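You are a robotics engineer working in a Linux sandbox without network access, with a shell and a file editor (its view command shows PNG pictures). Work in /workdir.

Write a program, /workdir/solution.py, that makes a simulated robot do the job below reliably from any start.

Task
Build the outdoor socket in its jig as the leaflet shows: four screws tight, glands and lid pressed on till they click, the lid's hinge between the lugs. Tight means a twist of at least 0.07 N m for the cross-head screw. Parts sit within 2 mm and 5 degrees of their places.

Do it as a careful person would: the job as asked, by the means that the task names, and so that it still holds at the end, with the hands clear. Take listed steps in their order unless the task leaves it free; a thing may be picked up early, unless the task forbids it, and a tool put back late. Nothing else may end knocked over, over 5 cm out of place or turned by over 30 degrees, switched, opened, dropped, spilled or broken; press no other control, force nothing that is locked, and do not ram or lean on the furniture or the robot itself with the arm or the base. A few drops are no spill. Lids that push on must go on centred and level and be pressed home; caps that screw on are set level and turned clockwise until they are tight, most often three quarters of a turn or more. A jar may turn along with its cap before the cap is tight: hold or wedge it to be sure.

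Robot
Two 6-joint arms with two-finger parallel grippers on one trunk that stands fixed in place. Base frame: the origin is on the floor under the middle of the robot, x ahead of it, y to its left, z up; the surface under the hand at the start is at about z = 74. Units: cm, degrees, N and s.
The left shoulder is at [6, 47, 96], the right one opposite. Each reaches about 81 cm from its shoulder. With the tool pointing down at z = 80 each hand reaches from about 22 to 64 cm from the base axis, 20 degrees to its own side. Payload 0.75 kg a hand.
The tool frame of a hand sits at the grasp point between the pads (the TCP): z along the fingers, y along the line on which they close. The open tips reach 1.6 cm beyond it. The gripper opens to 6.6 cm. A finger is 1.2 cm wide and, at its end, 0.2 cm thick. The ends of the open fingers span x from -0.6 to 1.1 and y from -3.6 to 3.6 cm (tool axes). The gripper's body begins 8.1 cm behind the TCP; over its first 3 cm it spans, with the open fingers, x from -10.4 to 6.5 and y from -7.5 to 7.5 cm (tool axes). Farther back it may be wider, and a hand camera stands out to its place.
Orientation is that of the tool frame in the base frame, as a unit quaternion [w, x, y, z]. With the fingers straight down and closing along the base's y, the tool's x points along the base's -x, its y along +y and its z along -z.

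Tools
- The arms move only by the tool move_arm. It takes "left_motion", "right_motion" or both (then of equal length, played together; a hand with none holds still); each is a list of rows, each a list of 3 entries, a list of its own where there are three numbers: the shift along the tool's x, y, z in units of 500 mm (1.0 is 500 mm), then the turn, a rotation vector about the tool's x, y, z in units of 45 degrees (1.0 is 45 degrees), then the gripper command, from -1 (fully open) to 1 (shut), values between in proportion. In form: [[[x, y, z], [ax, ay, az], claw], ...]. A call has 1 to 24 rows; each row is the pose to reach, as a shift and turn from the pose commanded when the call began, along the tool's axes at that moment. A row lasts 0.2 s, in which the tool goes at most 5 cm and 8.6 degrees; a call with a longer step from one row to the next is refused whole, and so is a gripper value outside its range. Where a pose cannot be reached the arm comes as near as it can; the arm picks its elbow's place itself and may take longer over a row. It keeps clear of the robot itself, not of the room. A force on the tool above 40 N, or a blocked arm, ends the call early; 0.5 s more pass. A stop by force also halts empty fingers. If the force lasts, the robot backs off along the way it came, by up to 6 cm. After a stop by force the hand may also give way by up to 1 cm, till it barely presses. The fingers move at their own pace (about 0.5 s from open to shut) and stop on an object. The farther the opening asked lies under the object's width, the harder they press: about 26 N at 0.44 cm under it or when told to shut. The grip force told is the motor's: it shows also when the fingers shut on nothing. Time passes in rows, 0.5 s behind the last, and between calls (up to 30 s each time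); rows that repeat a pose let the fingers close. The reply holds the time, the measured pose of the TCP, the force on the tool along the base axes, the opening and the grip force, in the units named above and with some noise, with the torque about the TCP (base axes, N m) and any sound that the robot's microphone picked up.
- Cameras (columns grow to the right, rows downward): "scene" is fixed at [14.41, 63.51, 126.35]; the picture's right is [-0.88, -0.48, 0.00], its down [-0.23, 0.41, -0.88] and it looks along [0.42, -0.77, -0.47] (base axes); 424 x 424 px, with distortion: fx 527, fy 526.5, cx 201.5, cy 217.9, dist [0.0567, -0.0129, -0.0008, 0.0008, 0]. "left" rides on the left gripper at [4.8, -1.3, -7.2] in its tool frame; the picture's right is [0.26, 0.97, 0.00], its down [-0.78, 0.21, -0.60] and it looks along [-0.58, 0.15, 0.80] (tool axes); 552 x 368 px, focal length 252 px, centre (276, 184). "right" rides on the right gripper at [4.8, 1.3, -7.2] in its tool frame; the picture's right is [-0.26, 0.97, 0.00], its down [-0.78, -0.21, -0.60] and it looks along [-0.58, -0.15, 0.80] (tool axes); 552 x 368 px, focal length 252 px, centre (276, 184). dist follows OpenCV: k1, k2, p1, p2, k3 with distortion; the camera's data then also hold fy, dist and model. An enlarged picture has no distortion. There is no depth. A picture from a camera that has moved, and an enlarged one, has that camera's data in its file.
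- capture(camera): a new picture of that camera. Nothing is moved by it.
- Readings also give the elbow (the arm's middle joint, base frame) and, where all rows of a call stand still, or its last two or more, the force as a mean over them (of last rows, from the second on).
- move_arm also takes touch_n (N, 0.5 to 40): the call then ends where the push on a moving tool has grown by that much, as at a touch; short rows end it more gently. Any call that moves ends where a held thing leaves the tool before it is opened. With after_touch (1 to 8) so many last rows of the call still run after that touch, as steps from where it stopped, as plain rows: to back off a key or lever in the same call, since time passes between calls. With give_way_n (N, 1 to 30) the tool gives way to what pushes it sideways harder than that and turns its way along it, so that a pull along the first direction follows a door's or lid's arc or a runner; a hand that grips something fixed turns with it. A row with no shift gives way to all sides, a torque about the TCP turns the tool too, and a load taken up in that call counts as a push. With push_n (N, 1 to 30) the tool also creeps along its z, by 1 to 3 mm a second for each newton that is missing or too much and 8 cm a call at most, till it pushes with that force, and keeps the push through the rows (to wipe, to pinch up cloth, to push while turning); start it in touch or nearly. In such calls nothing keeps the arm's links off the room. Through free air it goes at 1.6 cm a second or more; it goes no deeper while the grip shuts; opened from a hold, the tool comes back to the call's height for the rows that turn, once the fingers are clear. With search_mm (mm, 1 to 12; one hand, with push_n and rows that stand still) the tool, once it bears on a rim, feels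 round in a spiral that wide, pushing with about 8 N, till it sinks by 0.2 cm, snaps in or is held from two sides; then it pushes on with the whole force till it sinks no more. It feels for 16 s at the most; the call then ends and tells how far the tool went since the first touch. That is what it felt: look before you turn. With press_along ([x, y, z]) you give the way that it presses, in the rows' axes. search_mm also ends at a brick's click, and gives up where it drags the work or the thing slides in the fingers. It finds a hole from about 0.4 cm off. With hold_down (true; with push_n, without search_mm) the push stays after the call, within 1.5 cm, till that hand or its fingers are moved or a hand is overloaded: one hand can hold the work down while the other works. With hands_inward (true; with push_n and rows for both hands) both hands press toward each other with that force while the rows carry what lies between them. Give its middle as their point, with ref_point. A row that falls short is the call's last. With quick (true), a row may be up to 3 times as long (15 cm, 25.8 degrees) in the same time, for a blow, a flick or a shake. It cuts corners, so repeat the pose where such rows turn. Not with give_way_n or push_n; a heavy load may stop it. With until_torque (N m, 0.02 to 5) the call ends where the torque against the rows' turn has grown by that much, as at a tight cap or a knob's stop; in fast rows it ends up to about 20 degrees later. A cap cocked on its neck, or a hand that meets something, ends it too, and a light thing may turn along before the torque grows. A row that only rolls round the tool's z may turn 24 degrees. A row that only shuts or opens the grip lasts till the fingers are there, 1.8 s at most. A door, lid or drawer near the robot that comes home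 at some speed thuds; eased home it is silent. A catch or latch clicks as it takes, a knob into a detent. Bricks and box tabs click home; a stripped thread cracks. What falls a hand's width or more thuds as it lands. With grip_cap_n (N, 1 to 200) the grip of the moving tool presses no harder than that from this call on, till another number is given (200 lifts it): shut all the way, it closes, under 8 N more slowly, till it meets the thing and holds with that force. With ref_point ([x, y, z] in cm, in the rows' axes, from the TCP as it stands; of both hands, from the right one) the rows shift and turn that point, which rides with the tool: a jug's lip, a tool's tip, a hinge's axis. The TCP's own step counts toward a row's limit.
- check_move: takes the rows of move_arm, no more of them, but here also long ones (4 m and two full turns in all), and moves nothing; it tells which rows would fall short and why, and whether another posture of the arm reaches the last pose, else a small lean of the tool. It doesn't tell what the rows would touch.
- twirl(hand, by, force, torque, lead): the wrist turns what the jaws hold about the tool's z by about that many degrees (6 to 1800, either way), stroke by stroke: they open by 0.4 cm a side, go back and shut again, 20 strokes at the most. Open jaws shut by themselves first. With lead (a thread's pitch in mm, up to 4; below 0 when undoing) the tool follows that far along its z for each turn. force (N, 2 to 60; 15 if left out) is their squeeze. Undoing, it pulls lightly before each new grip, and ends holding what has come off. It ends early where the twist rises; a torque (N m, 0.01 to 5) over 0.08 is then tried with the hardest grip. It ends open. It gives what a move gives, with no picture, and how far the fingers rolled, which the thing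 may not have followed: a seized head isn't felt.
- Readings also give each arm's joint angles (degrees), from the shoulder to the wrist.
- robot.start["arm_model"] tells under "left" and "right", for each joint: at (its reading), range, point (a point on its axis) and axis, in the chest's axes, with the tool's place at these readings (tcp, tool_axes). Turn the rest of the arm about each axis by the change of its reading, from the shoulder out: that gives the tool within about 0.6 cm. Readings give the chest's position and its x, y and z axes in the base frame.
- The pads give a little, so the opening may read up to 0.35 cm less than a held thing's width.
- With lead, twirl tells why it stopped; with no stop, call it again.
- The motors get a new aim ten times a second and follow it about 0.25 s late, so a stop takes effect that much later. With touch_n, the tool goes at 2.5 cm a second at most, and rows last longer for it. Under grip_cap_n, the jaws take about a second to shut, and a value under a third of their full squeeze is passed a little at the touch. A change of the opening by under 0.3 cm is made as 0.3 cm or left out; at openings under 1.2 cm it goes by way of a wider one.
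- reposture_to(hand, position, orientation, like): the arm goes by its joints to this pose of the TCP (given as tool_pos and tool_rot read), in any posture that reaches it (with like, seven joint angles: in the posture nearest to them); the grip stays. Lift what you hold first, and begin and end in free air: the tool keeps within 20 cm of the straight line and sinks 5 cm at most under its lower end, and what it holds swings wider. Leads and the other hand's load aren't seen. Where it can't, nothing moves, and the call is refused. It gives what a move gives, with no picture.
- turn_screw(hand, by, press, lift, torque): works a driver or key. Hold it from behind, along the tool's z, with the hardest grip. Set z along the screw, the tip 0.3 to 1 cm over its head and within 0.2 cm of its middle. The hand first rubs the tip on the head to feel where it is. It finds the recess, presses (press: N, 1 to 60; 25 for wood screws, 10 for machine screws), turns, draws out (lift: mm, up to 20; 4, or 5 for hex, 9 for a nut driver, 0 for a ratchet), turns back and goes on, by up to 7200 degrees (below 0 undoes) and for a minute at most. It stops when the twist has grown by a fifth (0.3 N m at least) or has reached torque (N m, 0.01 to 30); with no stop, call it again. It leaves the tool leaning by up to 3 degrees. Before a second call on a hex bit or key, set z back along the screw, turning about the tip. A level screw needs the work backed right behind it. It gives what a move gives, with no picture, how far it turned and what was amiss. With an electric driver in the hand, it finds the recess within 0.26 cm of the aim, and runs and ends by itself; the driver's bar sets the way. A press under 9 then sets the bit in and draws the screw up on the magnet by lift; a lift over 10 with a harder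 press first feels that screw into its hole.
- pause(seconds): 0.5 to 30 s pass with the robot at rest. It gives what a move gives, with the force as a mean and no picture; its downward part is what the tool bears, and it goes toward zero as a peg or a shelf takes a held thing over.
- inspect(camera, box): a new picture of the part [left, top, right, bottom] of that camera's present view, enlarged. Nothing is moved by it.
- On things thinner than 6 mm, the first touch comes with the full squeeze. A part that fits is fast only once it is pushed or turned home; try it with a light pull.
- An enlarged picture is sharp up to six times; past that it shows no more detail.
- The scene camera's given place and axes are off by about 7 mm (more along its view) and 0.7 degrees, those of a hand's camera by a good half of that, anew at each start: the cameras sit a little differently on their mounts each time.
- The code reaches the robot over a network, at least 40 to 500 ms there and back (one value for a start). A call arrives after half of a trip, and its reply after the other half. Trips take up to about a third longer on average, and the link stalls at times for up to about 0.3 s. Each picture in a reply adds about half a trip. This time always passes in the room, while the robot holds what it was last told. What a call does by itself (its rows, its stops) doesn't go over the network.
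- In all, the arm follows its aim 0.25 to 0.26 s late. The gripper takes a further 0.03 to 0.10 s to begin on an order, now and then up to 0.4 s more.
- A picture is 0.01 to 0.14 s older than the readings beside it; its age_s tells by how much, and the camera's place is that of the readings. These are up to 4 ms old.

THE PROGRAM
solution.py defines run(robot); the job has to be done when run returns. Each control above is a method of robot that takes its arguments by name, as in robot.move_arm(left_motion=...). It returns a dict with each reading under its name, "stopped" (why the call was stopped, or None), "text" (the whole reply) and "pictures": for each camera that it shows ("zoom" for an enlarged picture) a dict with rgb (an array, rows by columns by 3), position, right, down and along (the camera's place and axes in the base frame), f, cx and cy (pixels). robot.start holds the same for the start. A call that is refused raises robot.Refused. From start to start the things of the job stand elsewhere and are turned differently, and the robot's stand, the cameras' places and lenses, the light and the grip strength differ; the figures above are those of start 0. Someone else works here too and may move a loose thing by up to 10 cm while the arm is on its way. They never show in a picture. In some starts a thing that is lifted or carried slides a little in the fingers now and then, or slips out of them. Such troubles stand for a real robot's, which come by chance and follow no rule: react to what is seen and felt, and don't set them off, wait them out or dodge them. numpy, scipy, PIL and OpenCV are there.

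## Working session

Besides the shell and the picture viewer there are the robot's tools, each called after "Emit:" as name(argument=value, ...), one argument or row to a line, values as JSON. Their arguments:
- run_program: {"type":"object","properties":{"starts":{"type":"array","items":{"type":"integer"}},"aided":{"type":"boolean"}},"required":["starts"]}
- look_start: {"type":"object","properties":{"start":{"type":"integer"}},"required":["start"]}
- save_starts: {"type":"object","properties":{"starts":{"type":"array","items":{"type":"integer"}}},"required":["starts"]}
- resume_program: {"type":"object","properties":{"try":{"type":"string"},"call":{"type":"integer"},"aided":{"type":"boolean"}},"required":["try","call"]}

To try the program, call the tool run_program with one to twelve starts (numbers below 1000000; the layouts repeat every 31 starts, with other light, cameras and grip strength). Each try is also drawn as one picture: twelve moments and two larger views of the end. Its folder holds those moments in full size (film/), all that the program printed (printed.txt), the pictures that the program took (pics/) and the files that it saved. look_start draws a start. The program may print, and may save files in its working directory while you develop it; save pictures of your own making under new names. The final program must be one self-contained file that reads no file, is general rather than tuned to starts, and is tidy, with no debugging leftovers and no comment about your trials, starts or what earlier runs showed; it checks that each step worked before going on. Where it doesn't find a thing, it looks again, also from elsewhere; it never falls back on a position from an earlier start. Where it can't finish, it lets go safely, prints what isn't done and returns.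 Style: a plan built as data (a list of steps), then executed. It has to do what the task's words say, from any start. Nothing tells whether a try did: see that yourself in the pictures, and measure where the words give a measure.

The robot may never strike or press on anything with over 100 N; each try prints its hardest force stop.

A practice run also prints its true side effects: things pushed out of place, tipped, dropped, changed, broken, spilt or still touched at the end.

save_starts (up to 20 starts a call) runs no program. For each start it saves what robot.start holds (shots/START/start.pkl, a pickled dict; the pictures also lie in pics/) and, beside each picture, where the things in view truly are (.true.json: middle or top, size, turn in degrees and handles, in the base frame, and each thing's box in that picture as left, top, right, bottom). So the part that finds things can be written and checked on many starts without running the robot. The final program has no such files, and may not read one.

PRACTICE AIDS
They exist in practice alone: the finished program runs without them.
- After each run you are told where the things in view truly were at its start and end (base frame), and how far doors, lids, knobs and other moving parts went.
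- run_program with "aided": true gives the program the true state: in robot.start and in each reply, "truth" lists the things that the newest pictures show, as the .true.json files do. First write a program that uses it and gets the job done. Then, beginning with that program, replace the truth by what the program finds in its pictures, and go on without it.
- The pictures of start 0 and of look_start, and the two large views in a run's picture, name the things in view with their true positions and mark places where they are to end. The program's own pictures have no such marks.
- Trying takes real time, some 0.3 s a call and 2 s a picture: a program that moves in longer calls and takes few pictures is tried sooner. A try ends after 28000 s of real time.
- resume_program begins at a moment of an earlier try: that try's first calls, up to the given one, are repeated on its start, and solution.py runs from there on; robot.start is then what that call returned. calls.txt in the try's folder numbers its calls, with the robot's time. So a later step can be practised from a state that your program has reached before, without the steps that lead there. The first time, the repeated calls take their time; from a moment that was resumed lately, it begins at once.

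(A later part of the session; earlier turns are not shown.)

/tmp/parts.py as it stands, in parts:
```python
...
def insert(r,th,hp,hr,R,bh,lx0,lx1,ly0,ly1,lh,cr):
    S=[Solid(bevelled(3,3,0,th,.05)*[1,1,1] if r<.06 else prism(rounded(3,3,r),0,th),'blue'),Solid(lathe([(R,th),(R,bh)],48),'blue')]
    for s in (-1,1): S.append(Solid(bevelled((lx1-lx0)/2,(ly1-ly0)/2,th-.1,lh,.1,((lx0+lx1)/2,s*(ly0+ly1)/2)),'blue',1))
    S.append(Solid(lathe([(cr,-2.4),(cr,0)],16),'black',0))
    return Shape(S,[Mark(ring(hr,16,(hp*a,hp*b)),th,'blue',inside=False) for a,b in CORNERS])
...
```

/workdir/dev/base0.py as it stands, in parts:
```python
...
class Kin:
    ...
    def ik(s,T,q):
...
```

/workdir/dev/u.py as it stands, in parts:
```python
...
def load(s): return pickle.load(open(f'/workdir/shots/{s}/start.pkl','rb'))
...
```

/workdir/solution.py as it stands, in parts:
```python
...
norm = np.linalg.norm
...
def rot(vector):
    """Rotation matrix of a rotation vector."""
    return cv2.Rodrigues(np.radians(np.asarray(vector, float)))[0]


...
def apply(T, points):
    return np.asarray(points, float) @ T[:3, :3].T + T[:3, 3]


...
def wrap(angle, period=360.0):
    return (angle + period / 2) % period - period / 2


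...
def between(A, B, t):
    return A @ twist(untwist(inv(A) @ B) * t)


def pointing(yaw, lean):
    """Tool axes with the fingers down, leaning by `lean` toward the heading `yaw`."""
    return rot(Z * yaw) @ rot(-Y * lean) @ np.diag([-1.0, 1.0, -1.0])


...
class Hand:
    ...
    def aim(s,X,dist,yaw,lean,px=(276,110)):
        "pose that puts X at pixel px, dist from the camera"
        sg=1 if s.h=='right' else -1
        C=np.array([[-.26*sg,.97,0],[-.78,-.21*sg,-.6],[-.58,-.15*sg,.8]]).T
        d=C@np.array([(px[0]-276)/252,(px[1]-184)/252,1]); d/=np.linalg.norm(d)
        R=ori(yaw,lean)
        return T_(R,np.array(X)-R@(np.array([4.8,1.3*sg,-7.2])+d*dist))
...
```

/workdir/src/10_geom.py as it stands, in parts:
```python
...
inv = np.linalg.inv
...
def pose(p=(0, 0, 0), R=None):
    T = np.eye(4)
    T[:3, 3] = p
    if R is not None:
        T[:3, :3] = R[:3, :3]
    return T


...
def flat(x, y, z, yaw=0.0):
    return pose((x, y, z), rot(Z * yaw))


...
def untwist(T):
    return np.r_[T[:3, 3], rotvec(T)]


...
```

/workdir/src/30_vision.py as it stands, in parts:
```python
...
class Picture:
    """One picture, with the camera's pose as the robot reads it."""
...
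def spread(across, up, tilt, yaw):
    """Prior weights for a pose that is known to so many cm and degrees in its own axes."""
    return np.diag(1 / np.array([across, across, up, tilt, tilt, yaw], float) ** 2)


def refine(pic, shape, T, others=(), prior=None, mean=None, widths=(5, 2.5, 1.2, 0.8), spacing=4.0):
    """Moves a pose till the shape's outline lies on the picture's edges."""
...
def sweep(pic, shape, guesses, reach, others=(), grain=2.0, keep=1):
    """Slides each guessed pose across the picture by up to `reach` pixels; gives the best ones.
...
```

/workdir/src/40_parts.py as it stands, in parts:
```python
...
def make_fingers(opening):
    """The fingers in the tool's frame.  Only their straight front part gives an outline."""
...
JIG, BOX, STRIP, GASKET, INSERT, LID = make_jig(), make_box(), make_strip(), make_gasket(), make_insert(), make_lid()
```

```bash
cd /workdir; export OMP_NUM_THREADS=1 OPENBLAS_NUM_THREADS=1; cat > /tmp/t.py <<'E'
import sys; sys.path.insert(0,'/workdir/dev')
from lib import *
import base0
F=make_fingers(6.61); OUT={}
for s in (0,1,28):
    st,J,LOG=pickle.load(open(f'/workdir/runs/008_start{s}/log.pkl','rb')); print('START',s)
    M={}
    for h in ('left','right'):
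        pic=Picture(st['pictures'][h]); q=st[h+'_tool_rot']; Tt=pose(st[h+'_tool_pos'],Rotation.from_quat([q[1],q[2],q[3],q[0]]).as_matrix())
        N=inv(pic.T)@Tt; f=refine(pic,F,N,prior=spread(.4,.7,.25,.4),widths=(12,8,4,2,1,.8),spacing=2); M[h]=f.T; print(h,f.score,untwist(inv(N)@f.T))
    rows=[]
    for e in LOG:
        if 'pic' not in e: continue
        pic=Picture(e['pic']); m=M[e['h']]; T0=m@inv(e['T'])@flat(J[0],J[1],76)
        f=sweep(pic,JIG,[T0@flat(0,0,z) for z in (-1,0,1)],90,[(F,m)],grain=3)[0]; g=refine(pic,JIG,f.T,[(F,m)],widths=(8,4,2,1,.8))
        W=e['T']@inv(m)@g.T; e['W']=W; e['score']=g.score; e['JT']=inv(m)@g.T
        if e['tag']!='small' or s==0: print(e['tag'],e['h'][0],'%.2f'%g.score,untwist(W).round(2),e['q'])
    K=base0.Kin(st,'right')
    if s!=1:
      for e in LOG:
        if e['tag'] in('small','pause') and s==0:
            qc=K.ik(e['cmd'],e['q'])[0]; qr=K.ik(e['T'],e['q'])[0]; print(e['cmd'][:3,3].round(2),(e['T'][:3,3]-e['cmd'][:3,3]).round(2),(qr-qc).round(2),e['F'])
    OUT[s]=(st['arm_model'],[{k:v for k,v in e.items() if k!='pic'} for e in LOG])
pickle.dump(OUT,open('/tmp/err.pkl','wb'))
E
python3 /tmp/t.py
```

```text
START 0
left 0.9551918114938682 [ 0.676 -0.021 -0.736  0.048  0.041 -0.158]
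right 0.7681324034577751 [ 0.537  0.223 -0.256 -0.006  0.075 -0.074]
first r 0.65 [50.47 -6.32 75.14 -2.33 -0.05  0.29] [39.9 17.4 70.6 -0.1 92.3 10.5]
big r 0.74 [50.85 -5.74 75.65 -2.04 -0.58  0.31] [ 56.9  31.   77.5 -24.   60.3  66.8]
big r 0.72 [50.99 -5.45 75.78 -1.86 -0.77  0.24] [ 60.8  32.9  89.4 -50.2  47.8  93.1]
big r 0.70 [50.54 -5.88 75.27 -2.16  0.02  0.5 ] [43.1 33.1 67.4  0.3 69.6 -2.1]
big r 0.52 [50.1  -5.43 74.91 -2.14  0.47  1.19] [ 42.6  15.3 111.5   3.8  19.2  -6. ]
big r 0.67 [50.   -5.6  75.04 -2.05  0.77  1.17] [ 29.7  33.8  75.5  25.   60.5 -70.8]
big r 0.62 [49.64 -5.12 75.12 -1.52  0.61  1.86] [  21.8   35.6   88.8   56.8   51.8 -104.1]
big r 0.76 [50.8  -5.55 75.55 -2.02 -0.63  0.37] [ 53.4  37.9  77.1 -29.3  51.5  69.1]
small r 0.74 [50.8  -5.54 75.55 -2.08 -0.61  0.22] [ 53.3  39.   75.1 -28.7  52.4  68.1]
small r 0.73 [50.75 -5.54 75.5  -1.99 -0.43  0.41] [ 53.2  39.   75.7 -28.9  52.2  68.6]
small r 0.67 [50.8  -5.52 75.53 -2.05 -0.62  0.4 ] [ 53.7  38.9  76.9 -29.2  51.8  69.6]
small r 0.67 [50.79 -5.52 75.56 -2.02 -0.61  0.46] [ 53.7  38.9  76.7 -29.1  52.   69.2]
small r 0.74 [50.79 -5.56 75.53 -2.01 -0.52  0.32] [ 53.7  39.2  74.5 -28.9  53.1  69. ]
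small r 0.69 [50.76 -5.53 75.54 -2.   -0.51  0.42] [ 53.7  39.2  75.8 -28.9  52.2  69. ]
small r 0.65 [50.76 -5.51 75.51 -2.12 -0.41  0.45] [ 53.4  38.7  77.4 -29.1  51.3  69. ]
small r 0.69 [50.77 -5.54 75.51 -2.07 -0.45  0.34] [ 53.4  38.7  76.5 -29.   52.1  69. ]
small r 0.73 [50.78 -5.56 75.54 -2.06 -0.59  0.35] [ 53.4  38.7  76.1 -28.8  52.8  68.6]
small r 0.71 [50.78 -5.53 75.53 -1.96 -0.55  0.4 ] [ 53.4  38.6  76.1 -28.9  52.1  68.6]
small r 0.73 [50.76 -5.56 75.55 -2.03 -0.55  0.31] [ 53.4  38.7  76.1 -29.2  51.5  69.2]
small r 0.71 [50.76 -5.52 75.54 -1.95 -0.45  0.38] [ 53.4  38.7  76.2 -28.9  51.9  69.1]
big l 0.61 [50.42 -5.38 75.87  1.09 -1.73 -1.84] [53.7 28.9 81.2 -6.6 40.7 13.1]
big l 0.54 [49.69 -5.75 75.75  1.36 -1.2  -2.15] [ 54.2  29.6  99.4 -65.2   7.7  71.7]
big l 0.60 [50.11 -5.99 76.28  1.09 -1.37 -1.95] [ 68.9  33.1  84.8 -49.4  43.5  80. ]
big l 0.58 [49.88 -5.14 75.28  1.64 -1.57 -1.95] [ 40.   29.1  94.   49.7  27.6 -68.6]
[45.56 -6.48 85.73] [-0.04 -0.19 -0.07] [ 0.09 -0.09  0.39 -0.62  0.1   0.46] [-2.  -2.1  0.4]
[45.76 -6.48 85.73] [-0.17 -0.07 -0.02] [ 0.25 -0.09  0.25 -0.46  0.31  0.34] [-2.3 -2.6  0.5]
[45.96 -6.48 85.73] [-0.32  0.05  0.03] [ 0.46 -0.04  0.02 -0.36  0.71  0.36] [-1.2 -2.5  0.8]
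[46.16 -6.48 85.73] [-0.33  0.13 -0.01] [ 0.52  0.1  -0.16 -0.36  0.77  0.4 ] [-1.7 -3.  -0.6]
[45.96 -6.48 85.73] [-0.12  0.13 -0.01] [ 0.33  0.34 -0.61 -0.24  0.87  0.09] [-0.4 -0.8  0.1]
[45.76 -6.48 85.73] [ 0.09  0.12 -0.01] [ 0.13  0.56 -1.03 -0.12  0.95 -0.23] [-0.5 -0.1  0.1]
[45.56 -6.48 85.73] [ 0.23  0.   -0.16] [-0.06  0.7  -0.96 -0.18  0.74 -0.07] [2.3 1.5 0.5]
[45.36 -6.48 85.73] [ 0.33 -0.11 -0.33] [-0.27  0.9  -1.06  0.07  0.75 -0.4 ] [1.5 2.4 0.6]
[45.16 -6.48 85.73] [ 0.4  -0.25 -0.55] [-0.41  1.09 -1.    0.04  0.71 -0.46] [2.4 2.1 0.1]
[44.96 -6.48 85.73] [ 0.36 -0.25 -0.77] [-0.35  1.3  -0.91 -0.13  0.59 -0.22] [ 2.6  2.6 -0.1]
[44.76 -6.48 85.73] [ 0.39 -0.25 -0.91] [-0.35  1.51 -1.01 -0.22  0.59 -0.15] [2.1 3.1 0.1]
[44.96 -6.48 85.73] [ 0.18 -0.25 -0.9 ] [-0.16  1.28 -0.59 -0.33  0.52  0.16] [ 0.4  1.4 -0.5]
[45.16 -6.48 85.73] [-0.02 -0.24 -0.88] [ 0.03  1.05 -0.22 -0.42  0.47  0.44] [ 0.8  1.  -0.4]
[45.36 -6.48 85.73] [-0.2  -0.21 -0.77] [ 0.17  0.78  0.02 -0.28  0.53  0.12] [-1.3 -1.3 -0.8]
[45.36 -6.28 85.73] [-0.13 -0.33 -0.59] [ 0.1   0.5   0.23 -0.52  0.53  0.41] [-0.7 -1.9 -0.9]
[45.36 -6.08 85.73] [-0.   -0.33 -0.25] [-0.06  0.26 -0.04 -0.22  0.74  0.17] [-1.2 -2.   0.3]
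[45.36 -5.88 85.73] [ 0.13 -0.39  0.03] [-0.19 -0.08  0.09 -0.32  0.6   0.19] [-1.2 -3.  -0.3]
[45.36 -5.68 85.73] [ 0.25 -0.45  0.01] [-0.34 -0.01 -0.   -0.3   0.58  0.16] [-2.9 -3.6  0.3]
[45.36 -5.88 85.73] [ 0.26 -0.2   0.01] [-0.17  0.3  -0.55 -0.32  0.72  0.25] [-0.5 -0.3  1.4]
[45.36 -6.08 85.73] [ 0.25  0.04 -0.01] [-0.04  0.6  -1.06 -0.21  0.83  0.14] [0.3 1.2 0.1]
[45.36 -6.28 85.73] [ 0.11  0.09 -0.28] [ 0.1   0.89 -1.1  -0.15  0.91  0.04] [ 1.1  1.4 -1.1]
[45.36 -6.48 85.73] [-0.05  0.11 -0.61] [ 0.17  1.12 -0.97  0.1   0.8  -0.15] [ 1.6  2.4 -1.3]
[45.36 -6.68 85.73] [-0.17  0.17 -0.89] [ 0.34  1.36 -0.8  -0.11  0.58  0.02] [ 2.2  3.2 -0.3]
[45.36 -6.88 85.73] [-0.18  0.26 -1.01] [ 0.4   1.67 -1.17  0.02  0.81 -0.05] [ 2.7  2.7 -0.7]
[45.36 -7.08 85.73] [-0.17  0.18 -1.03] [ 0.36  1.64 -1.06 -0.06  0.83 -0.03] [ 2.1  3.2 -0.4]
[45.36 -6.88 85.73] [-0.18 -0.07 -1.02] [ 0.24  1.32 -0.48 -0.23  0.67  0.15] [ 0.9  0.9 -0.9]
[45.36 -6.68 85.73] [-0.11 -0.23 -0.84] [ 0.07  0.91 -0.08 -0.28  0.45  0.05] [-0.7 -1.2 -0.8]
[45.36 -6.48 85.73] [ 0.07 -0.26 -0.5 ] [-0.09  0.73 -0.42 -0.16  0.77  0.  ] [-1.6 -1.8 -1.2]
[45.36 -6.48 85.93] [ 0.05 -0.27 -0.68] [-0.08  0.85 -0.26 -0.27  0.53  0.18] [-0.8  0.3 -1.1]
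[45.36 -6.48 86.13] [ 0.05 -0.3  -0.75] [-0.05  0.98 -0.35 -0.39  0.72  0.24] [-1.4 -1.6 -0.2]
[45.36 -6.48 86.33] [ 0.03 -0.33 -0.94] [-0.08  1.09 -0.2  -0.35  0.52  0.29] [-0.1 -0.6 -0.9]
[45.36 -6.48 86.53] [ 0.02 -0.34 -1.12] [-0.05  1.27 -0.16 -0.49  0.43  0.46] [ 0.5  0.8 -0.5]
[45.36 -6.48 86.33] [ 0.04 -0.31 -0.91] [-0.08  1.09 -0.27 -0.32  0.55  0.13] [-0.6 -0.2 -0.6]
[45.36 -6.48 86.13] [ 0.06 -0.26 -0.68] [-0.09  0.94 -0.46 -0.13  0.75 -0.09] [-0.4 -1.  -0.2]
[45.36 -6.48 85.93] [ 0.12 -0.12 -0.42] [-0.07  0.75 -0.6  -0.11  0.62 -0.24] [0.7 0.8 0.6]
[45.36 -6.48 85.73] [ 0.15 -0.05 -0.22] [-0.07  0.57 -0.64 -0.09  0.56 -0.28] [0.9 0.3 0.6]
[45.36 -6.48 85.53] [ 0.19  0.   -0.01] [-0.06  0.44 -0.81 -0.07  0.7  -0.25] [-0.7  0.8 -0.3]
[45.36 -6.48 85.33] [0.21 0.05 0.21] [-0.    0.26 -0.85 -0.22  0.77 -0.06] [1.6 1.8 1.5]
[45.36 -6.48 85.13] [0.24 0.08 0.4 ] [-0.06  0.06 -0.87 -0.02  0.73 -0.27] [0.7 0.  0.3]
[45.36 -6.48 85.33] [0.23 0.08 0.14] [-0.06  0.26 -0.7  -0.15  0.38 -0.15] [1.1 1.4 0.8]
[45.36 -6.48 85.53] [ 0.17  0.02 -0.1 ] [-0.07  0.43 -0.59 -0.06  0.34 -0.03] [ 0.5  0.4 -0.1]
[45.36 -6.48 85.73] [ 0.11 -0.08 -0.33] [-0.1   0.59 -0.49  0.03  0.42  0.05] [ 0.2 -0.6  0.2]
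[45.36 -6.48 85.73] [ 0.12 -0.07 -0.31] [-0.1   0.6  -0.55  0.05  0.46  0.01] [ 1.  -0.3 -0.7]
[45.36 -6.48 85.73] [ 0.12 -0.06 -0.29] [-0.09  0.6  -0.59  0.06  0.5  -0.  ] [-0.2 -0.3 -0.8]
[45.36 -6.48 85.73] [ 0.12 -0.06 -0.29] [-0.09  0.6  -0.59  0.06  0.5  -0.  ] [-0.5  0.2  0.9]
START 1
left 0.9449967861532989 [-0.05   0.057 -0.056 -0.034  0.054 -0.122]
right 0.9393258261469989 [-1.011 -0.206  1.556 -0.055  0.057 -0.078]
first r 0.69 [50.41 -5.44 75.22 -1.07 -0.37  1.4 ] [40.5 18.5 70.4  0.  92.1 10.6]
big r 0.75 [50.67 -5.3  75.7  -1.56 -0.53  1.34] [ 56.2  33.6  72.4 -23.4  61.6  65.1]
big r 0.72 [50.66 -5.1  75.73 -1.62 -0.63  1.34] [ 60.3  35.7  83.8 -47.8  48.8  89.4]
big r 0.70 [50.51 -5.5  75.48 -1.46 -0.39  1.37] [43.  37.6 58.8  0.6 73.8 -1.8]
big r 0.52 [50.18 -5.17 75.29 -1.62 -0.32  1.82] [ 42.3  18.3 107.3   5.5  20.4  -7.1]
big r 0.78 [50.23 -5.49 75.24 -1.42 -0.42  1.7 ] [ 30.   37.3  69.1  24.6  63.1 -68.9]
big r 0.69 [50.04 -5.21 75.14 -1.35 -0.69  1.77] [  22.6   38.5   83.4   55.8   53.2 -101.2]
big r 0.80 [50.55 -5.24 75.58 -1.57 -0.39  1.42] [ 52.8  41.4  70.3 -27.4  54.   66.3]
big l 0.53 [50.11 -5.44 75.99  0.15 -0.56 -0.85] [51.6 28.6 82.1 -5.3 40.1 10.5]
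big l 0.48 [49.7  -5.69 75.86  0.19  0.08 -1.12] [ 52.   29.4 100.2 -63.4   6.2  68.4]
big l 0.57 [49.85 -5.9  76.07 -0.21 -0.45 -1.1 ] [ 66.7  31.8  87.3 -50.2  41.1  79.6]
big l 0.54 [50.14 -5.2  75.65  0.39 -0.84 -0.66] [ 37.6  30.   92.7  50.3  29.4 -70.5]
START 28
left 0.9137440630919806 [ 0.094  0.04   0.806  0.005 -0.007 -0.004]
right 0.9868917616297351 [-0.109  0.492 -0.149 -0.118  0.144  0.144]
first r 0.65 [55.77 -6.14 75.09 -0.77  0.55 -1.82] [40.8 18.4 70.9  0.  92.3 10.8]
big r 0.76 [55.48 -5.63 75.54  0.05  0.6  -2.05] [ 52.2  38.4  64.4 -21.7  63.4  59.6]
big r 0.71 [55.65 -5.54 75.58  0.43  0.67 -1.85] [ 56.   39.1  77.9 -46.2  48.1  83.8]
big r 0.70 [55.35 -5.58 75.52 -0.69  1.19 -1.86] [39.8 46.9 42.1  0.9 81.5 -4.9]
big r 0.51 [55.22 -5.38 75.2  -0.11  1.98 -1.3 ] [ 38.2  23.2  99.3  10.1  24.1 -15. ]
big r 0.73 [55.24 -5.38 75.52 -0.71  1.87 -1.35] [ 27.5  45.4  54.3  23.9  70.1 -68.3]
big r 0.65 [55.18 -5.1  75.57 -0.53  2.12 -0.6 ] [ 20.1  45.3  70.3  51.8  58.4 -96.3]
big r 0.77 [55.55 -5.46 75.52  0.04  0.58 -2.05] [ 49.   46.3  61.  -24.8  56.5  59.6]
big l 0.58 [55.32 -5.94 76.64 -3.13 -0.17  2.08] [48.  34.4 71.9 -2.6 44.4  5.1]
big l 0.52 [54.8  -5.71 76.53 -3.06  1.3   1.49] [ 48.1  34.6  92.5 -29.9   5.8  32.2]
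big l 0.58 [54.3  -6.14 75.86 -3.43  1.17  1.01] [ 62.7  35.8  80.7 -47.6  39.7  73.4]
big l 0.60 [56.07 -4.9  76.43 -1.67  0.06  3.29] [ 34.8  35.7  83.1  48.1  33.2 -69.4]
```

```bash
cd /workdir; export OMP_NUM_THREADS=1 OPENBLAS_NUM_THREADS=1
cat > src/50_arm.py <<'E'

# ---------------------------------------------------------------- the arms

class Trouble(Exception):
    """A step did not go as it should."""


class Slipped(Trouble):
    """What the hand held has left it."""


OPEN = 6.6
TOOL_AXES = np.array([[0.0, 0, 1], [0, 1, 0], [-1, 0, 0]])
# Joints: heading, upper arm's pitch, elbow's bend, forearm's roll, wrist's pitch, wrist's roll.
JOINT_LOW = np.array([-170, -175, 12, -170, -100, -170.0])
JOINT_HIGH = np.array([170, -11, 160, 170, 121, 170.0])
FRICTION = np.array([0.38, 0.8, 0.65, 0.25, 0.25, 0.3])      # half of each joint's dead band
STIFFNESS = np.array([100.0, 100, 100, 30, 30, 30])          # N cm per degree
FINE = np.array([0.02, 0.02, 0.03, 0.08, 0.06, 0.15])        # errors not worth a move


def about(axis, angle):
    c, s = np.cos(np.radians(angle)), np.sin(np.radians(angle))
    return np.array([[[1, 0, 0], [0, c, -s], [0, s, c]], [[c, 0, s], [0, 1, 0], [-s, 0, c]],
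                     [[c, -s, 0], [s, c, 0], [0, 0, 1]]][axis])


class Arm:
    """One arm, steered by its joints so that their friction and softness can be made up for.

    Poses here are those that the motors read.
    """

    def __init__(self, robot, side):
        self.robot, self.side = robot, side
        self.sign = 1 if side == 'right' else -1
        model = robot.start['arm_model'][side]
        points = np.array(model['point'])
        self.shoulder = points[1] + robot.start['chest position']
        self.upper, self.fore = norm(points[3] - points[1]), norm(points[5] - points[3])
        self.hand = norm(model['tcp'] - points[5])
        self.sounds = []
        self.read(robot.start)
        self.aim, self.claw = self.q.copy(), -1.0
        self.bias, self.band, self.way = np.zeros(6), FRICTION.copy(), np.zeros(6)

    def read(self, reply):
        w, x, y, z = reply[self.side + '_tool_rot']
        self.T = pose(reply[self.side + '_tool_pos'], Rotation.from_quat([x, y, z, w]).as_matrix())
        wrist = np.array(reply[self.side + '_joint angles'][4:]) * (self.sign, 1, self.sign)
        self.q = self.solve(self.T, np.r_[0, 0, 0, wrist], check=False)
        self.width = reply[self.side + '_grip_width']
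        self.force = np.array(reply[self.side + '_wrist_force'])
        self.reply = reply

    def links(self, q):
        """The tool's pose, and a point on each joint's axis with the axis."""
        base = about(2, q[0])
        elbow = self.shoulder + base @ about(1, q[1])[:, 0] * self.upper
        fore = base @ about(1, q[1] + q[2])
        wrist = elbow + fore[:, 0] * self.fore
        rolled = fore @ about(0, q[3])
        hand = rolled @ about(1, q[4]) @ about(0, q[5])
        points = np.array([self.shoulder, self.shoulder, elbow, wrist, wrist, wrist])
        axes = np.array([Z, base[:, 1], base[:, 1], fore[:, 0], rolled[:, 1], hand[:, 0]])
        return pose(wrist + hand[:, 0] * self.hand, hand @ TOOL_AXES), points, axes

    def tool(self, q):
        return self.links(q)[0]

    def solve(self, T, near=None, check=True):
        """Joint angles for a tool pose, the wrist as near to `near` as may be; None if there are none."""
        near = self.q if near is None else near
        v = T[:3, 3] - T[:3, 2] * self.hand - self.shoulder
        c = (v @ v - self.upper ** 2 - self.fore ** 2) / (2 * self.upper * self.fore)
        bend = np.arccos(np.clip(c, -1, 1))
        pitch = -np.arctan2(v[2], np.hypot(v[0], v[1])) - np.arctan2(
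            self.fore * np.sin(bend), self.upper + self.fore * np.cos(bend))
        arm = np.degrees([np.arctan2(v[1], v[0]), pitch, bend])
        W = (about(2, arm[0]) @ about(1, arm[1] + arm[2])).T @ T[:3, :3] @ TOOL_AXES.T
        wrist = np.degrees([np.arctan2(W[1, 0], -W[2, 0]), np.arccos(np.clip(W[0, 0], -1, 1)),
                            np.arctan2(W[0, 1], W[0, 2])])
        both = [np.r_[arm, wrist], np.r_[arm, wrap(wrist * (1, -1, 1) + (180, 0, 180))]]
        both = [q for q in both if not check or np.all((q > JOINT_LOW) & (q < JOINT_HIGH))]
        return min(both, key=lambda q: np.abs(q - near)[3:] @ (1, 1, 0.3), default=None)

    def give(self, q, force, point):
        """How far the joints yield to a force that the tool exerts at a point of its frame."""
        T, points, axes = self.links(q)
        return np.sum(axes * np.cross(apply(T, point) - points, force), 1) / STIFFNESS

    def send(self, aims, rest=1, **options):
        """Has the motors run through these joint angles.  Tells why they stopped early, if so."""
        path = [self.aim]
        for q in aims:
            for pieces in itertools.count(1):
                piece = [path[-1] + (q - path[-1]) * k / pieces for k in range(pieces + 1)]
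                tools = [self.tool(p) for p in piece]
                steps = np.array([untwist(inv(a) @ b) for a, b in zip(tools, tools[1:])])
                if norm(steps[:, :3], axis=1).max() < 4.5 and norm(steps[:, 3:], axis=1).max() < 8:
                    break
            path += piece[1:]
        path = path[1:] + path[-1:] * rest
        for first in range(0, len(path), 21):
            part = path[first:first + 21]
            start = inv(self.tool(self.aim))
            steps = [untwist(start @ self.tool(q)) for q in part]
            rows = [[(d[:3] / 50).tolist(), (d[3:] / 45).tolist(), float(self.claw)] for d in steps]
            reply = self.robot.move_arm(**{self.side + '_motion': rows}, **options)
            self.read(reply)
            self.aim = part[-1].copy()
            if reply['stopped']:
                self.aim = self.q.copy()
                return reply['stopped']
        return None

    def follow(self, path, loads=None, learn=True, rest=1, **options):
        """Runs the joints along a path, each aimed ahead by its friction and by its load."""
        before, last, aims = self.q, self.q, []
        way, lead = np.zeros(6), np.zeros(6)
        for k, q in enumerate(path):
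            moving = np.abs(q - last) > FINE
            way = np.where(moving, np.sign(q - last), way)
            lead = way * self.band - self.bias + (0 if loads is None else loads[k])
            if k == 0 and len(path) > 1:
                aims.append(self.q + lead)
            aims.append(q + lead)
            last = np.where(moving, q, last)
        stopped = self.send(aims, rest, **options)
        if learn and not stopped:
            self.learn(path[-1], before, way)
        return stopped

    def learn(self, goal, before, way):
        """Corrects the picture of each joint's dead band by where the joint has come to rest."""
        stuck = (self.q - before) * way < 0.6 * FINE
        miss = (self.q - goal - np.where(stuck, way * 0.08, 0)) * np.abs(way)
        back = (way * self.way < 0) & (np.abs(goal - before).max() < 6)
        band = np.clip(self.band - back * way * miss / 2, 0.3 * FRICTION, 2.2 * FRICTION)
        self.bias += miss + way * (band - self.band)
        self.band = band
        self.way = np.where(way != 0, way, self.way)

    def line(self, T, step):
        """Joint angles along the straight way to a pose."""
        d = untwist(inv(self.T) @ T)
        count = int(np.ceil(max(norm(d[:3]) / step, norm(d[3:]) / (3 * step), 1e-3)))
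        path = [self.q]
        for k in range(1, count + 1):
            path.append(self.solve(between(self.T, T, k / count), path[-1]))
            if path[-1] is None or np.abs(path[-1] - path[-2]).max() > 40:
                raise Trouble('the %s arm cannot go straight to where it should' % self.side)
        return path[1:]

    def miss(self, T, point=(0, 0, 1.6)):
        """How far a point of the tool is from where it would be at pose T."""
        return norm(apply(self.T, point) - apply(T, point))

E
cat > dev/e1.py <<'E'
np.set_printoptions(suppress=True,linewidth=200,precision=2)
def run(robot):
    L=Arm(robot,'left'); R=Arm(robot,'right'); D=[]
    def rec(tag): D.append((tag,R.q.copy(),R.aim.copy(),R.force.copy(),np.array(R.reply['right_moment'])))
    print(R.q,robot.start['right_joint angles'],L.q,robot.start['left_joint angles'])
    L.follow([L.solve(pose((30,28,104),pointing(-30,0)))])
    rng=np.random.default_rng(0)
    for base in (pose((48,-7,90),pointing(0,28)),pose((45,-10,96),pointing(20,75)@rot(Z*160))):
        R.follow([R.solve(base)],rest=2); print('big',R.q,R.miss(base),R.bias,R.reply['right_joint angles'])
        for k in range(9):
            T=pose(rng.normal(size=3)*(.15 if k%3 else 1.))@base; out=[]
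            for it in range(6):
                R.follow(R.line(T,.5)); out.append(R.miss(T)); rec('free')
                if out[-1]<.03: break
            print(np.array(out),R.band,R.bias)
    T=pose((33,-33,90),pointing(30,20)); R.follow([R.solve(T)],rest=2)
    R.claw=1; T=pose((25,-35,77),pointing(30,20)); R.follow(R.line(T,2),rest=3)
    T=pose((25,-35,74.5),pointing(30,20)); R.follow(R.line(T,.3),learn=False); print(R.T[:3,3],R.force)
    q=R.q.copy()
    for f in (2,5,8,12,16,20,25,30):
        s=R.send([q-R.bias+R.give(q,-Z*f,(0.4,0,1.6))],rest=3); rec('press'); print(f,R.T[:3,3],R.force,R.reply['right_moment'],R.q-R.aim,s)
        if s: break
    R.follow(R.line(pose((25,-35,85),pointing(30,20)),1)); print(R.T[:3,3])
    pickle.dump(D,open('log.pkl','wb'))
import pickle
E
cat src/[1-5]*.py dev/e1.py > solution.py; python3 -c "import solution"
```

```text
(no output)
```

Emit:
run_program(
  starts=[0,28],
)

```text
start 0: the program ran to its end; ended at 153 s after 124 calls; force stops 0; side effects: none; picture: runs/009_start0/film.png
truly, at the start (base frame, cm): large socket box middle [32.4, -10.4, 76.5], turned 174.0 degrees; terminal strip middle [47.1, 7.4, 74.7], turned 89.0 degrees; large gasket middle [38.7, 15.2, 75.4], turned -66.0 degrees; large socket insert middle [61.3, -7.1, 76.2], turned -1.0 degrees; large cable gland middle [45.4, -25.1, 75.5], turned 67.0 degrees; large cable gland middle [42.5, -31.7, 75.5], turned 67.0 degrees; cross-head screw middle [42.2, -21.8, 75.2], turned 67.0 degrees; cross-head screw middle [40.8, -25.1, 75.2], turned 67.0 degrees; cross-head screw middle [39.4, -28.4, 75.2], turned 67.0 degrees; cross-head screw middle [37.9, -31.7, 75.2], turned 67.0 degrees; large socket lid middle [54.3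, 13.6, 74.6], turned -57.0 degrees; gasket rest middle [38.7, 15.2, 74.6], turned -66.0 degrees; electric cross screwdriver middle [60.5, -20.0, 89.9], turned -97.0 degrees; cross screwdriver middle [59.6, -28.3, 84.1], turned -97.0 degrees; screw stand middle [42.1, -27.7, 74.6], turned -113.0 degrees; way bar (green end pushed in: it drives in; red: o middle [60.0, -19.9, 84.8], slid to 0.5 (shut -0.5, open 0.5)
truly, at the end (base frame, cm): large socket box middle [32.4, -10.4, 76.5], turned 174.0 degrees; terminal strip middle [47.1, 7.4, 74.7], turned 89.0 degrees; large gasket middle [38.7, 15.2, 75.4], turned -66.0 degrees; large socket insert middle [61.3, -7.1, 76.2], turned -1.0 degrees; large cable gland middle [42.5, -31.7, 75.5], turned 67.0 degrees; cross-head screw middle [40.8, -25.1, 75.2], turned 67.0 degrees; cross-head screw middle [39.4, -28.4, 75.2], turned 67.0 degrees; cross-head screw middle [37.9, -31.7, 75.2], turned 67.0 degrees; large socket lid middle [54.3, 13.6, 74.6], turned -57.0 degrees; screw stand middle [42.1, -27.7, 74.6], turned -113.0 degrees; cross screwdriver middle [59.6, -28.3, 84.1], turned -97.0 degrees; gasket rest middle [38.7, 15.2, 74.6], turned -66.0 degrees; electric cross screwdriver middle [60.5, -20.0, 89.9], turned -97.0 degrees; tool block middle [60.1, -24.2, 77.5], turned -97.0 degrees; spring clip middle [45.4, 47.8, 77.7], turned -90.0 degrees; electric cross screwdriver shaft middle [60.6, -20.0, 79.5], turned to -0.0 degrees (shut 0.0, open 360.0)
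truly, parts that move: way bar (green end pushed in: it drives in; red: o slides from -5 (shut) to 5 (open) mm: 5 at the start, 5 to 5 on the way, 5 at the end; electric cross screwdriver shaft turns from 0 (shut) to 360 (open) degrees: -0 at the start, -0 to -0 on the way, -0 at the end
 [0.34 0.82 0.36 0.16 0.22 0.43] [ 0.12  0.61 -0.63  0.    0.34 -0.17]
[0.5  0.09 0.26 0.23 0.09 0.04] [0.41 0.68 0.33 0.16 0.07 0.47] [-0.01  0.86 -0.59 -0.05  0.42 -0.12]
[0.12 0.07 0.22 0.06 0.12 0.12] [0.33 0.81 0.54 0.31 0.31 0.42] [ 0.02  0.96 -0.72 -0.05  0.44  0.11]
[0.06 0.21 0.08 0.13 0.12 0.19] [0.33 0.75 0.37 0.07 0.07 0.44] [ 0.05  0.77 -0.36 -0.01  0.62  0.09]
[0.22 0.08 0.12 0.16 0.05 0.17] [0.4  0.83 0.27 0.07 0.19 0.17] [-0.04  0.87 -0.66  0.27  0.54 -0.27]
big [  55.75  -60.04  104.45 -123.03   41.73  -57.84] 0.3798090707769393 [ 0.17  0.17 -0.32  0.6   0.03 -0.24] [55.7, 18.7, 0.0, 115.7, -122.9, 41.7, -58.0]
[0.2  0.6  0.41 0.16 0.14 0.23] [0.39 0.54 0.42 0.34 0.07 0.32] [-0.09  0.37  0.01  0.07  0.11  0.02]
[0.19 0.11 0.06 0.04 0.1  0.02] [0.33 0.56 0.46 0.25 0.07 0.26] [-0.14  0.32 -0.11  0.03  0.01 -0.03]
[0.19 0.09 0.12 0.1  0.23 0.18] [0.44 0.56 0.34 0.07 0.14 0.1 ] [-0.22  0.25 -0.15 -0.04 -0.35 -0.45]
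[0.22 0.23 0.13 0.33 0.28 0.25] [0.3  0.62 0.34 0.08 0.34 0.16] [-0.1   0.27 -0.16 -0.18  0.12 -0.02]
[0.43 0.07 0.17 0.07 0.04 0.2 ] [0.28 0.58 0.45 0.07 0.35 0.36] [-0.12  0.37 -0.1   0.09  0.12  0.25]
[0.13 0.31 0.2  0.14 0.14 0.11] [0.43 0.61 0.52 0.22 0.18 0.59] [-0.09  0.46 -0.21  0.22 -0.29 -0.55]
[0.1  0.12 0.37 0.38 0.16 0.28] [0.35 0.61 0.52 0.09 0.07 0.44] [-0.16  0.35 -0.02  0.01 -0.14 -0.12]
[0.17 0.04 0.11 0.07 0.16 0.15] [0.36 0.65 0.41 0.1  0.09 0.16] [ 0.09  0.43 -0.16  0.27 -0.04 -0.15]
[0.13 0.15 0.26 0.29 0.01] [0.3  0.58 0.35 0.07 0.13 0.09] [-0.04  0.58 -0.23  0.04  0.22 -0.03]
[ 25.92 -34.72  78.1 ] [ 1.  -0.3  0.5]
2 [ 25.92 -34.46  80.74] [ 0.2  0.2 -0.8] [0.02, -0.03, 0.0] [ -1.32 -11.82  -4.18  -3.32  15.89   2.37] None
5 [ 25.6  -34.65  80.66] [-0.8  0.8 -1.1] [0.0, -0.05, 0.0] [ -1.42 -12.64  -4.71  -3.29  16.54   2.34] None
8 [ 25.18 -34.94  80.49] [-0.2  0.5 -0.2] [0.0, -0.01, 0.03] [ -1.47 -13.36  -4.95  -3.91  16.83   3.18] None
12 [ 24.11 -35.52  79.92] [-0.2  0.6  1.5] [-0.04, 0.06, -0.01] [ -1.38 -13.87  -4.57  -3.87  16.7    3.07] None
16 [ 23.12 -36.13  79.46] [-0.1  1.4  0.4] [0.03, -0.01, 0.01] [ -1.65 -14.39  -4.56  -3.23  17.32   1.79] None
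20 [ 22.39 -36.58  79.22] [ 1.3 -0.4  0.8] [0.04, -0.01, 0.01] [ -1.81 -15.32  -4.57  -3.09  17.4    1.68] None
25 [ 22.36 -36.59  79.21] [ 0.7  0.3 -0.7] [-0.02, -0.01, 0.04] [ -1.78 -16.51  -5.3   -3.09  16.18   1.7 ] None
30 [ 22.35 -36.6   79.2 ] [0.1 0.8 1.9] [0.01, -0.03, 0.02] [ -1.8  -17.68  -6.06  -3.07  14.97   1.66] None
[ 27.84 -32.8   89.73]

start 28: the program ran to its end; ended at 160 s after 125 calls; force stops 0; side effects: none; picture: runs/009_start28/film.png
truly, at the start (base frame, cm): large socket box middle [37.1, 14.8, 76.5], turned 170.0 degrees; terminal strip middle [49.7, 19.9, 74.7], turned -126.0 degrees; large gasket middle [51.5, 31.0, 75.4], turned -114.0 degrees; large socket insert middle [62.2, 7.6, 76.2], turned 164.0 degrees; large cable gland middle [54.9, -20.3, 75.5], turned 93.0 degrees; large cable gland middle [55.3, -27.5, 75.5], turned 93.0 degrees; cross-head screw middle [50.6, -18.8, 75.2], turned 93.0 degrees; cross-head screw middle [50.8, -22.3, 75.2], turned 93.0 degrees; cross-head screw middle [51.0, -25.9, 75.2], turned 93.0 degrees; large socket lid middle [66.5, 21.1, 74.6], turned -119.0 degrees; screw stand middle [53.1, -24.1, 74.6], turned -87.0 degrees; electric cross screwdriver middle [65.9, -22.8, 89.9], turned -93.0 degrees; way bar (green end pushed in: it drives in; red: o middle [65.5, -22.8, 84.8], slid to 0.5 (shut -0.5, open 0.5); cross screwdriver middle [65.6, -31.1, 84.1], turned -93.0 degrees; electric cross screwdriver shaft middle [66.0, -22.8, 79.5], turned to -0.0 degrees (shut 0.0, open 360.0); tool block middle [65.8, -27.0, 77.5], turned -93.0 degrees
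truly, at the end (base frame, cm): large socket box middle [37.1, 14.8, 76.5], turned 170.0 degrees; terminal strip middle [49.7, 19.9, 74.7], turned -126.0 degrees; large gasket middle [51.5, 31.0, 75.4], turned -114.0 degrees; large socket insert middle [62.2, 7.6, 76.2], turned 164.0 degrees; large cable gland middle [54.9, -20.3, 75.5], turned 93.0 degrees; large cable gland middle [55.3, -27.5, 75.5], turned 93.0 degrees; cross-head screw middle [51.2, -29.5, 75.2], turned 93.0 degrees; large socket lid middle [66.5, 21.1, 74.6], turned -119.0 degrees; screw stand middle [53.1, -24.1, 74.6], turned -87.0 degrees; spring clip middle [50.4, 43.4, 77.7], turned -90.0 degrees; gasket rest middle [51.5, 31.0, 74.6], turned -114.0 degrees; spring clip middle [50.4, 47.8, 77.7], turned -90.0 degrees; cross screwdriver middle [65.6, -31.1, 84.1], turned -93.0 degrees; way bar (green end pushed in: it drives in; red: o middle [65.5, -22.8, 84.8], slid to 0.5 (shut -0.5, open 0.5); electric cross screwdriver middle [65.9, -22.8, 89.9], turned -93.0 degrees; tool block middle [65.8, -27.0, 77.5], turned -93.0 degrees
truly, parts that move: way bar (green end pushed in: it drives in; red: o slides from -5 (shut) to 5 (open) mm: 5 at the start, 5 to 5 on the way, 5 at the end; electric cross screwdriver shaft turns from 0 (shut) to 360 (open) degrees: -0 at the start, -0 to -0 on the way, -0 at the end
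15] [0.35 0.79 0.36 0.36 0.16 0.22] [ 0.03  0.44 -0.05  0.25  0.18  0.07]
[0.19 0.07 0.03 0.06 0.08 0.08] [0.35 0.85 0.54 0.45 0.11 0.18] [ 0.04  0.57 -0.25  0.1   0.22  0.02]
[0.13 0.11 0.19 0.09 0.06 0.09] [0.4  0.69 0.48 0.19 0.22 0.18] [-0.05  0.48 -0.03  0.09  0.02 -0.02]
[0.19 0.26 0.06 0.16 0.09 0.06] [0.32 0.7  0.4  0.07 0.3  0.17] [-0.15  0.19  0.02  0.05  0.04 -0.01]
[0.1  0.22 0.24 0.06 0.08 0.19] [0.37 0.73 0.35 0.25 0.07 0.35] [-0.08  0.5  -0.03  0.23  0.4  -0.09]
big [  55.74  -59.64  104.05 -123.8    42.04  -57.72] 0.4724816193737617 [ 0.12  0.18 -0.09 -0.18  0.18  0.03] [55.7, 19.1, 0.0, 115.4, -124.0, 42.0, -57.6]
[0.14 0.11 0.27 0.16 0.11 0.07] [0.37 0.77 0.45 0.07 0.11 0.5 ] [ 0.11  0.16 -0.21  0.27 -0.11 -0.  ]
[0.36 0.11 0.38 0.1  0.17 0.1 ] [0.32 0.65 0.63 0.1  0.08 0.24] [-0.04  0.25 -0.05  0.31  0.08 -0.25]
[0.16 0.32 0.08 0.17 0.2  0.16] [0.25 0.65 0.47 0.07 0.17 0.1 ] [ 0.25  0.22 -0.05  0.24  0.02 -0.15]
[0.3  0.08 0.08 0.13 0.15 0.08] [0.31 0.52 0.52 0.12 0.07 0.19] [ 0.04  0.09 -0.09  0.53 -0.07 -0.29]
[0.19 0.1  0.2  0.2  0.1  0.2 ] [0.32 0.61 0.46 0.18 0.14 0.09] [-0.2   0.01  0.08  0.08  0.22  0.11]
[0.35 0.08 0.14 0.36 0.11 0.04] [0.35 0.59 0.51 0.35 0.07 0.09] [-0.01  0.04  0.09 -0.12  0.01 -0.05]
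[0.31 0.17 0.25 0.12 0.25 0.25] [0.17 0.69 0.55 0.07 0.07 0.09] [-0.2   0.13  0.61 -0.75  0.17  0.29]
[0.23 0.2  0.53 0.22 0.16 0.1 ] [0.18 0.61 0.36 0.07 0.21 0.09] [ 0.04  0.06  0.05  0.68 -0.1  -0.17]
[0.22 0.13 0.19 0.16 0.34 0.24] [0.27 0.62 0.55 0.16 0.1  0.18] [-0.14 -0.11  0.1  -0.21  0.04  0.12]
[ 25.77 -34.56  78.1 ] [0.6 0.2 2.1]
2 [ 25.64 -33.62  80.8 ] [-1.4  0.  -2.8] [-0.02, -0.01, -0.02] [ -2.04 -11.99  -4.61  11.93  17.63 -14.3 ] None
5 [ 25.35 -33.8   80.7 ] [-0.7  0.  -0.1] [0.02, -0.05, -0.01] [ -2.1  -12.71  -5.1   10.34  17.99 -12.61] None
8 [ 24.91 -34.04  80.54] [ 0.9  1.  -0.7] [0.04, -0.03, 0.0] [ -1.95 -13.43  -5.41   8.29  18.34 -10.96] None
12 [ 23.99 -34.77  79.89] [0.6 0.7 1.5] [-0.02, 0.01, -0.01] [ -2.23 -13.56  -5.27   6.7   18.33  -9.29] None
16 [ 22.96 -35.4   79.46] [0.7 0.1 0.8] [0.02, 0.0, 0.02] [ -2.15 -14.34  -4.91   5.25  18.4   -8.08] None
20 [ 21.88 -36.01  79.16] [0.9 0.3 0.4] [0.01, -0.04, -0.03] [ -2.42 -15.19  -5.02   4.79  19.81  -8.01] None
25 [ 21.86 -36.02  79.15] [-0.1  0.6  0.7] [0.03, -0.03, 0.0] [ -2.41 -16.37  -5.76   4.82  18.61  -8.04] None
30 [ 21.85 -36.03  79.14] [0.4 0.6 1.2] [0.01, -0.01, -0.02] [ -2.42 -17.54  -6.52   4.86  17.42  -8.09] None
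[ 27.34 -31.88  89.72]
```

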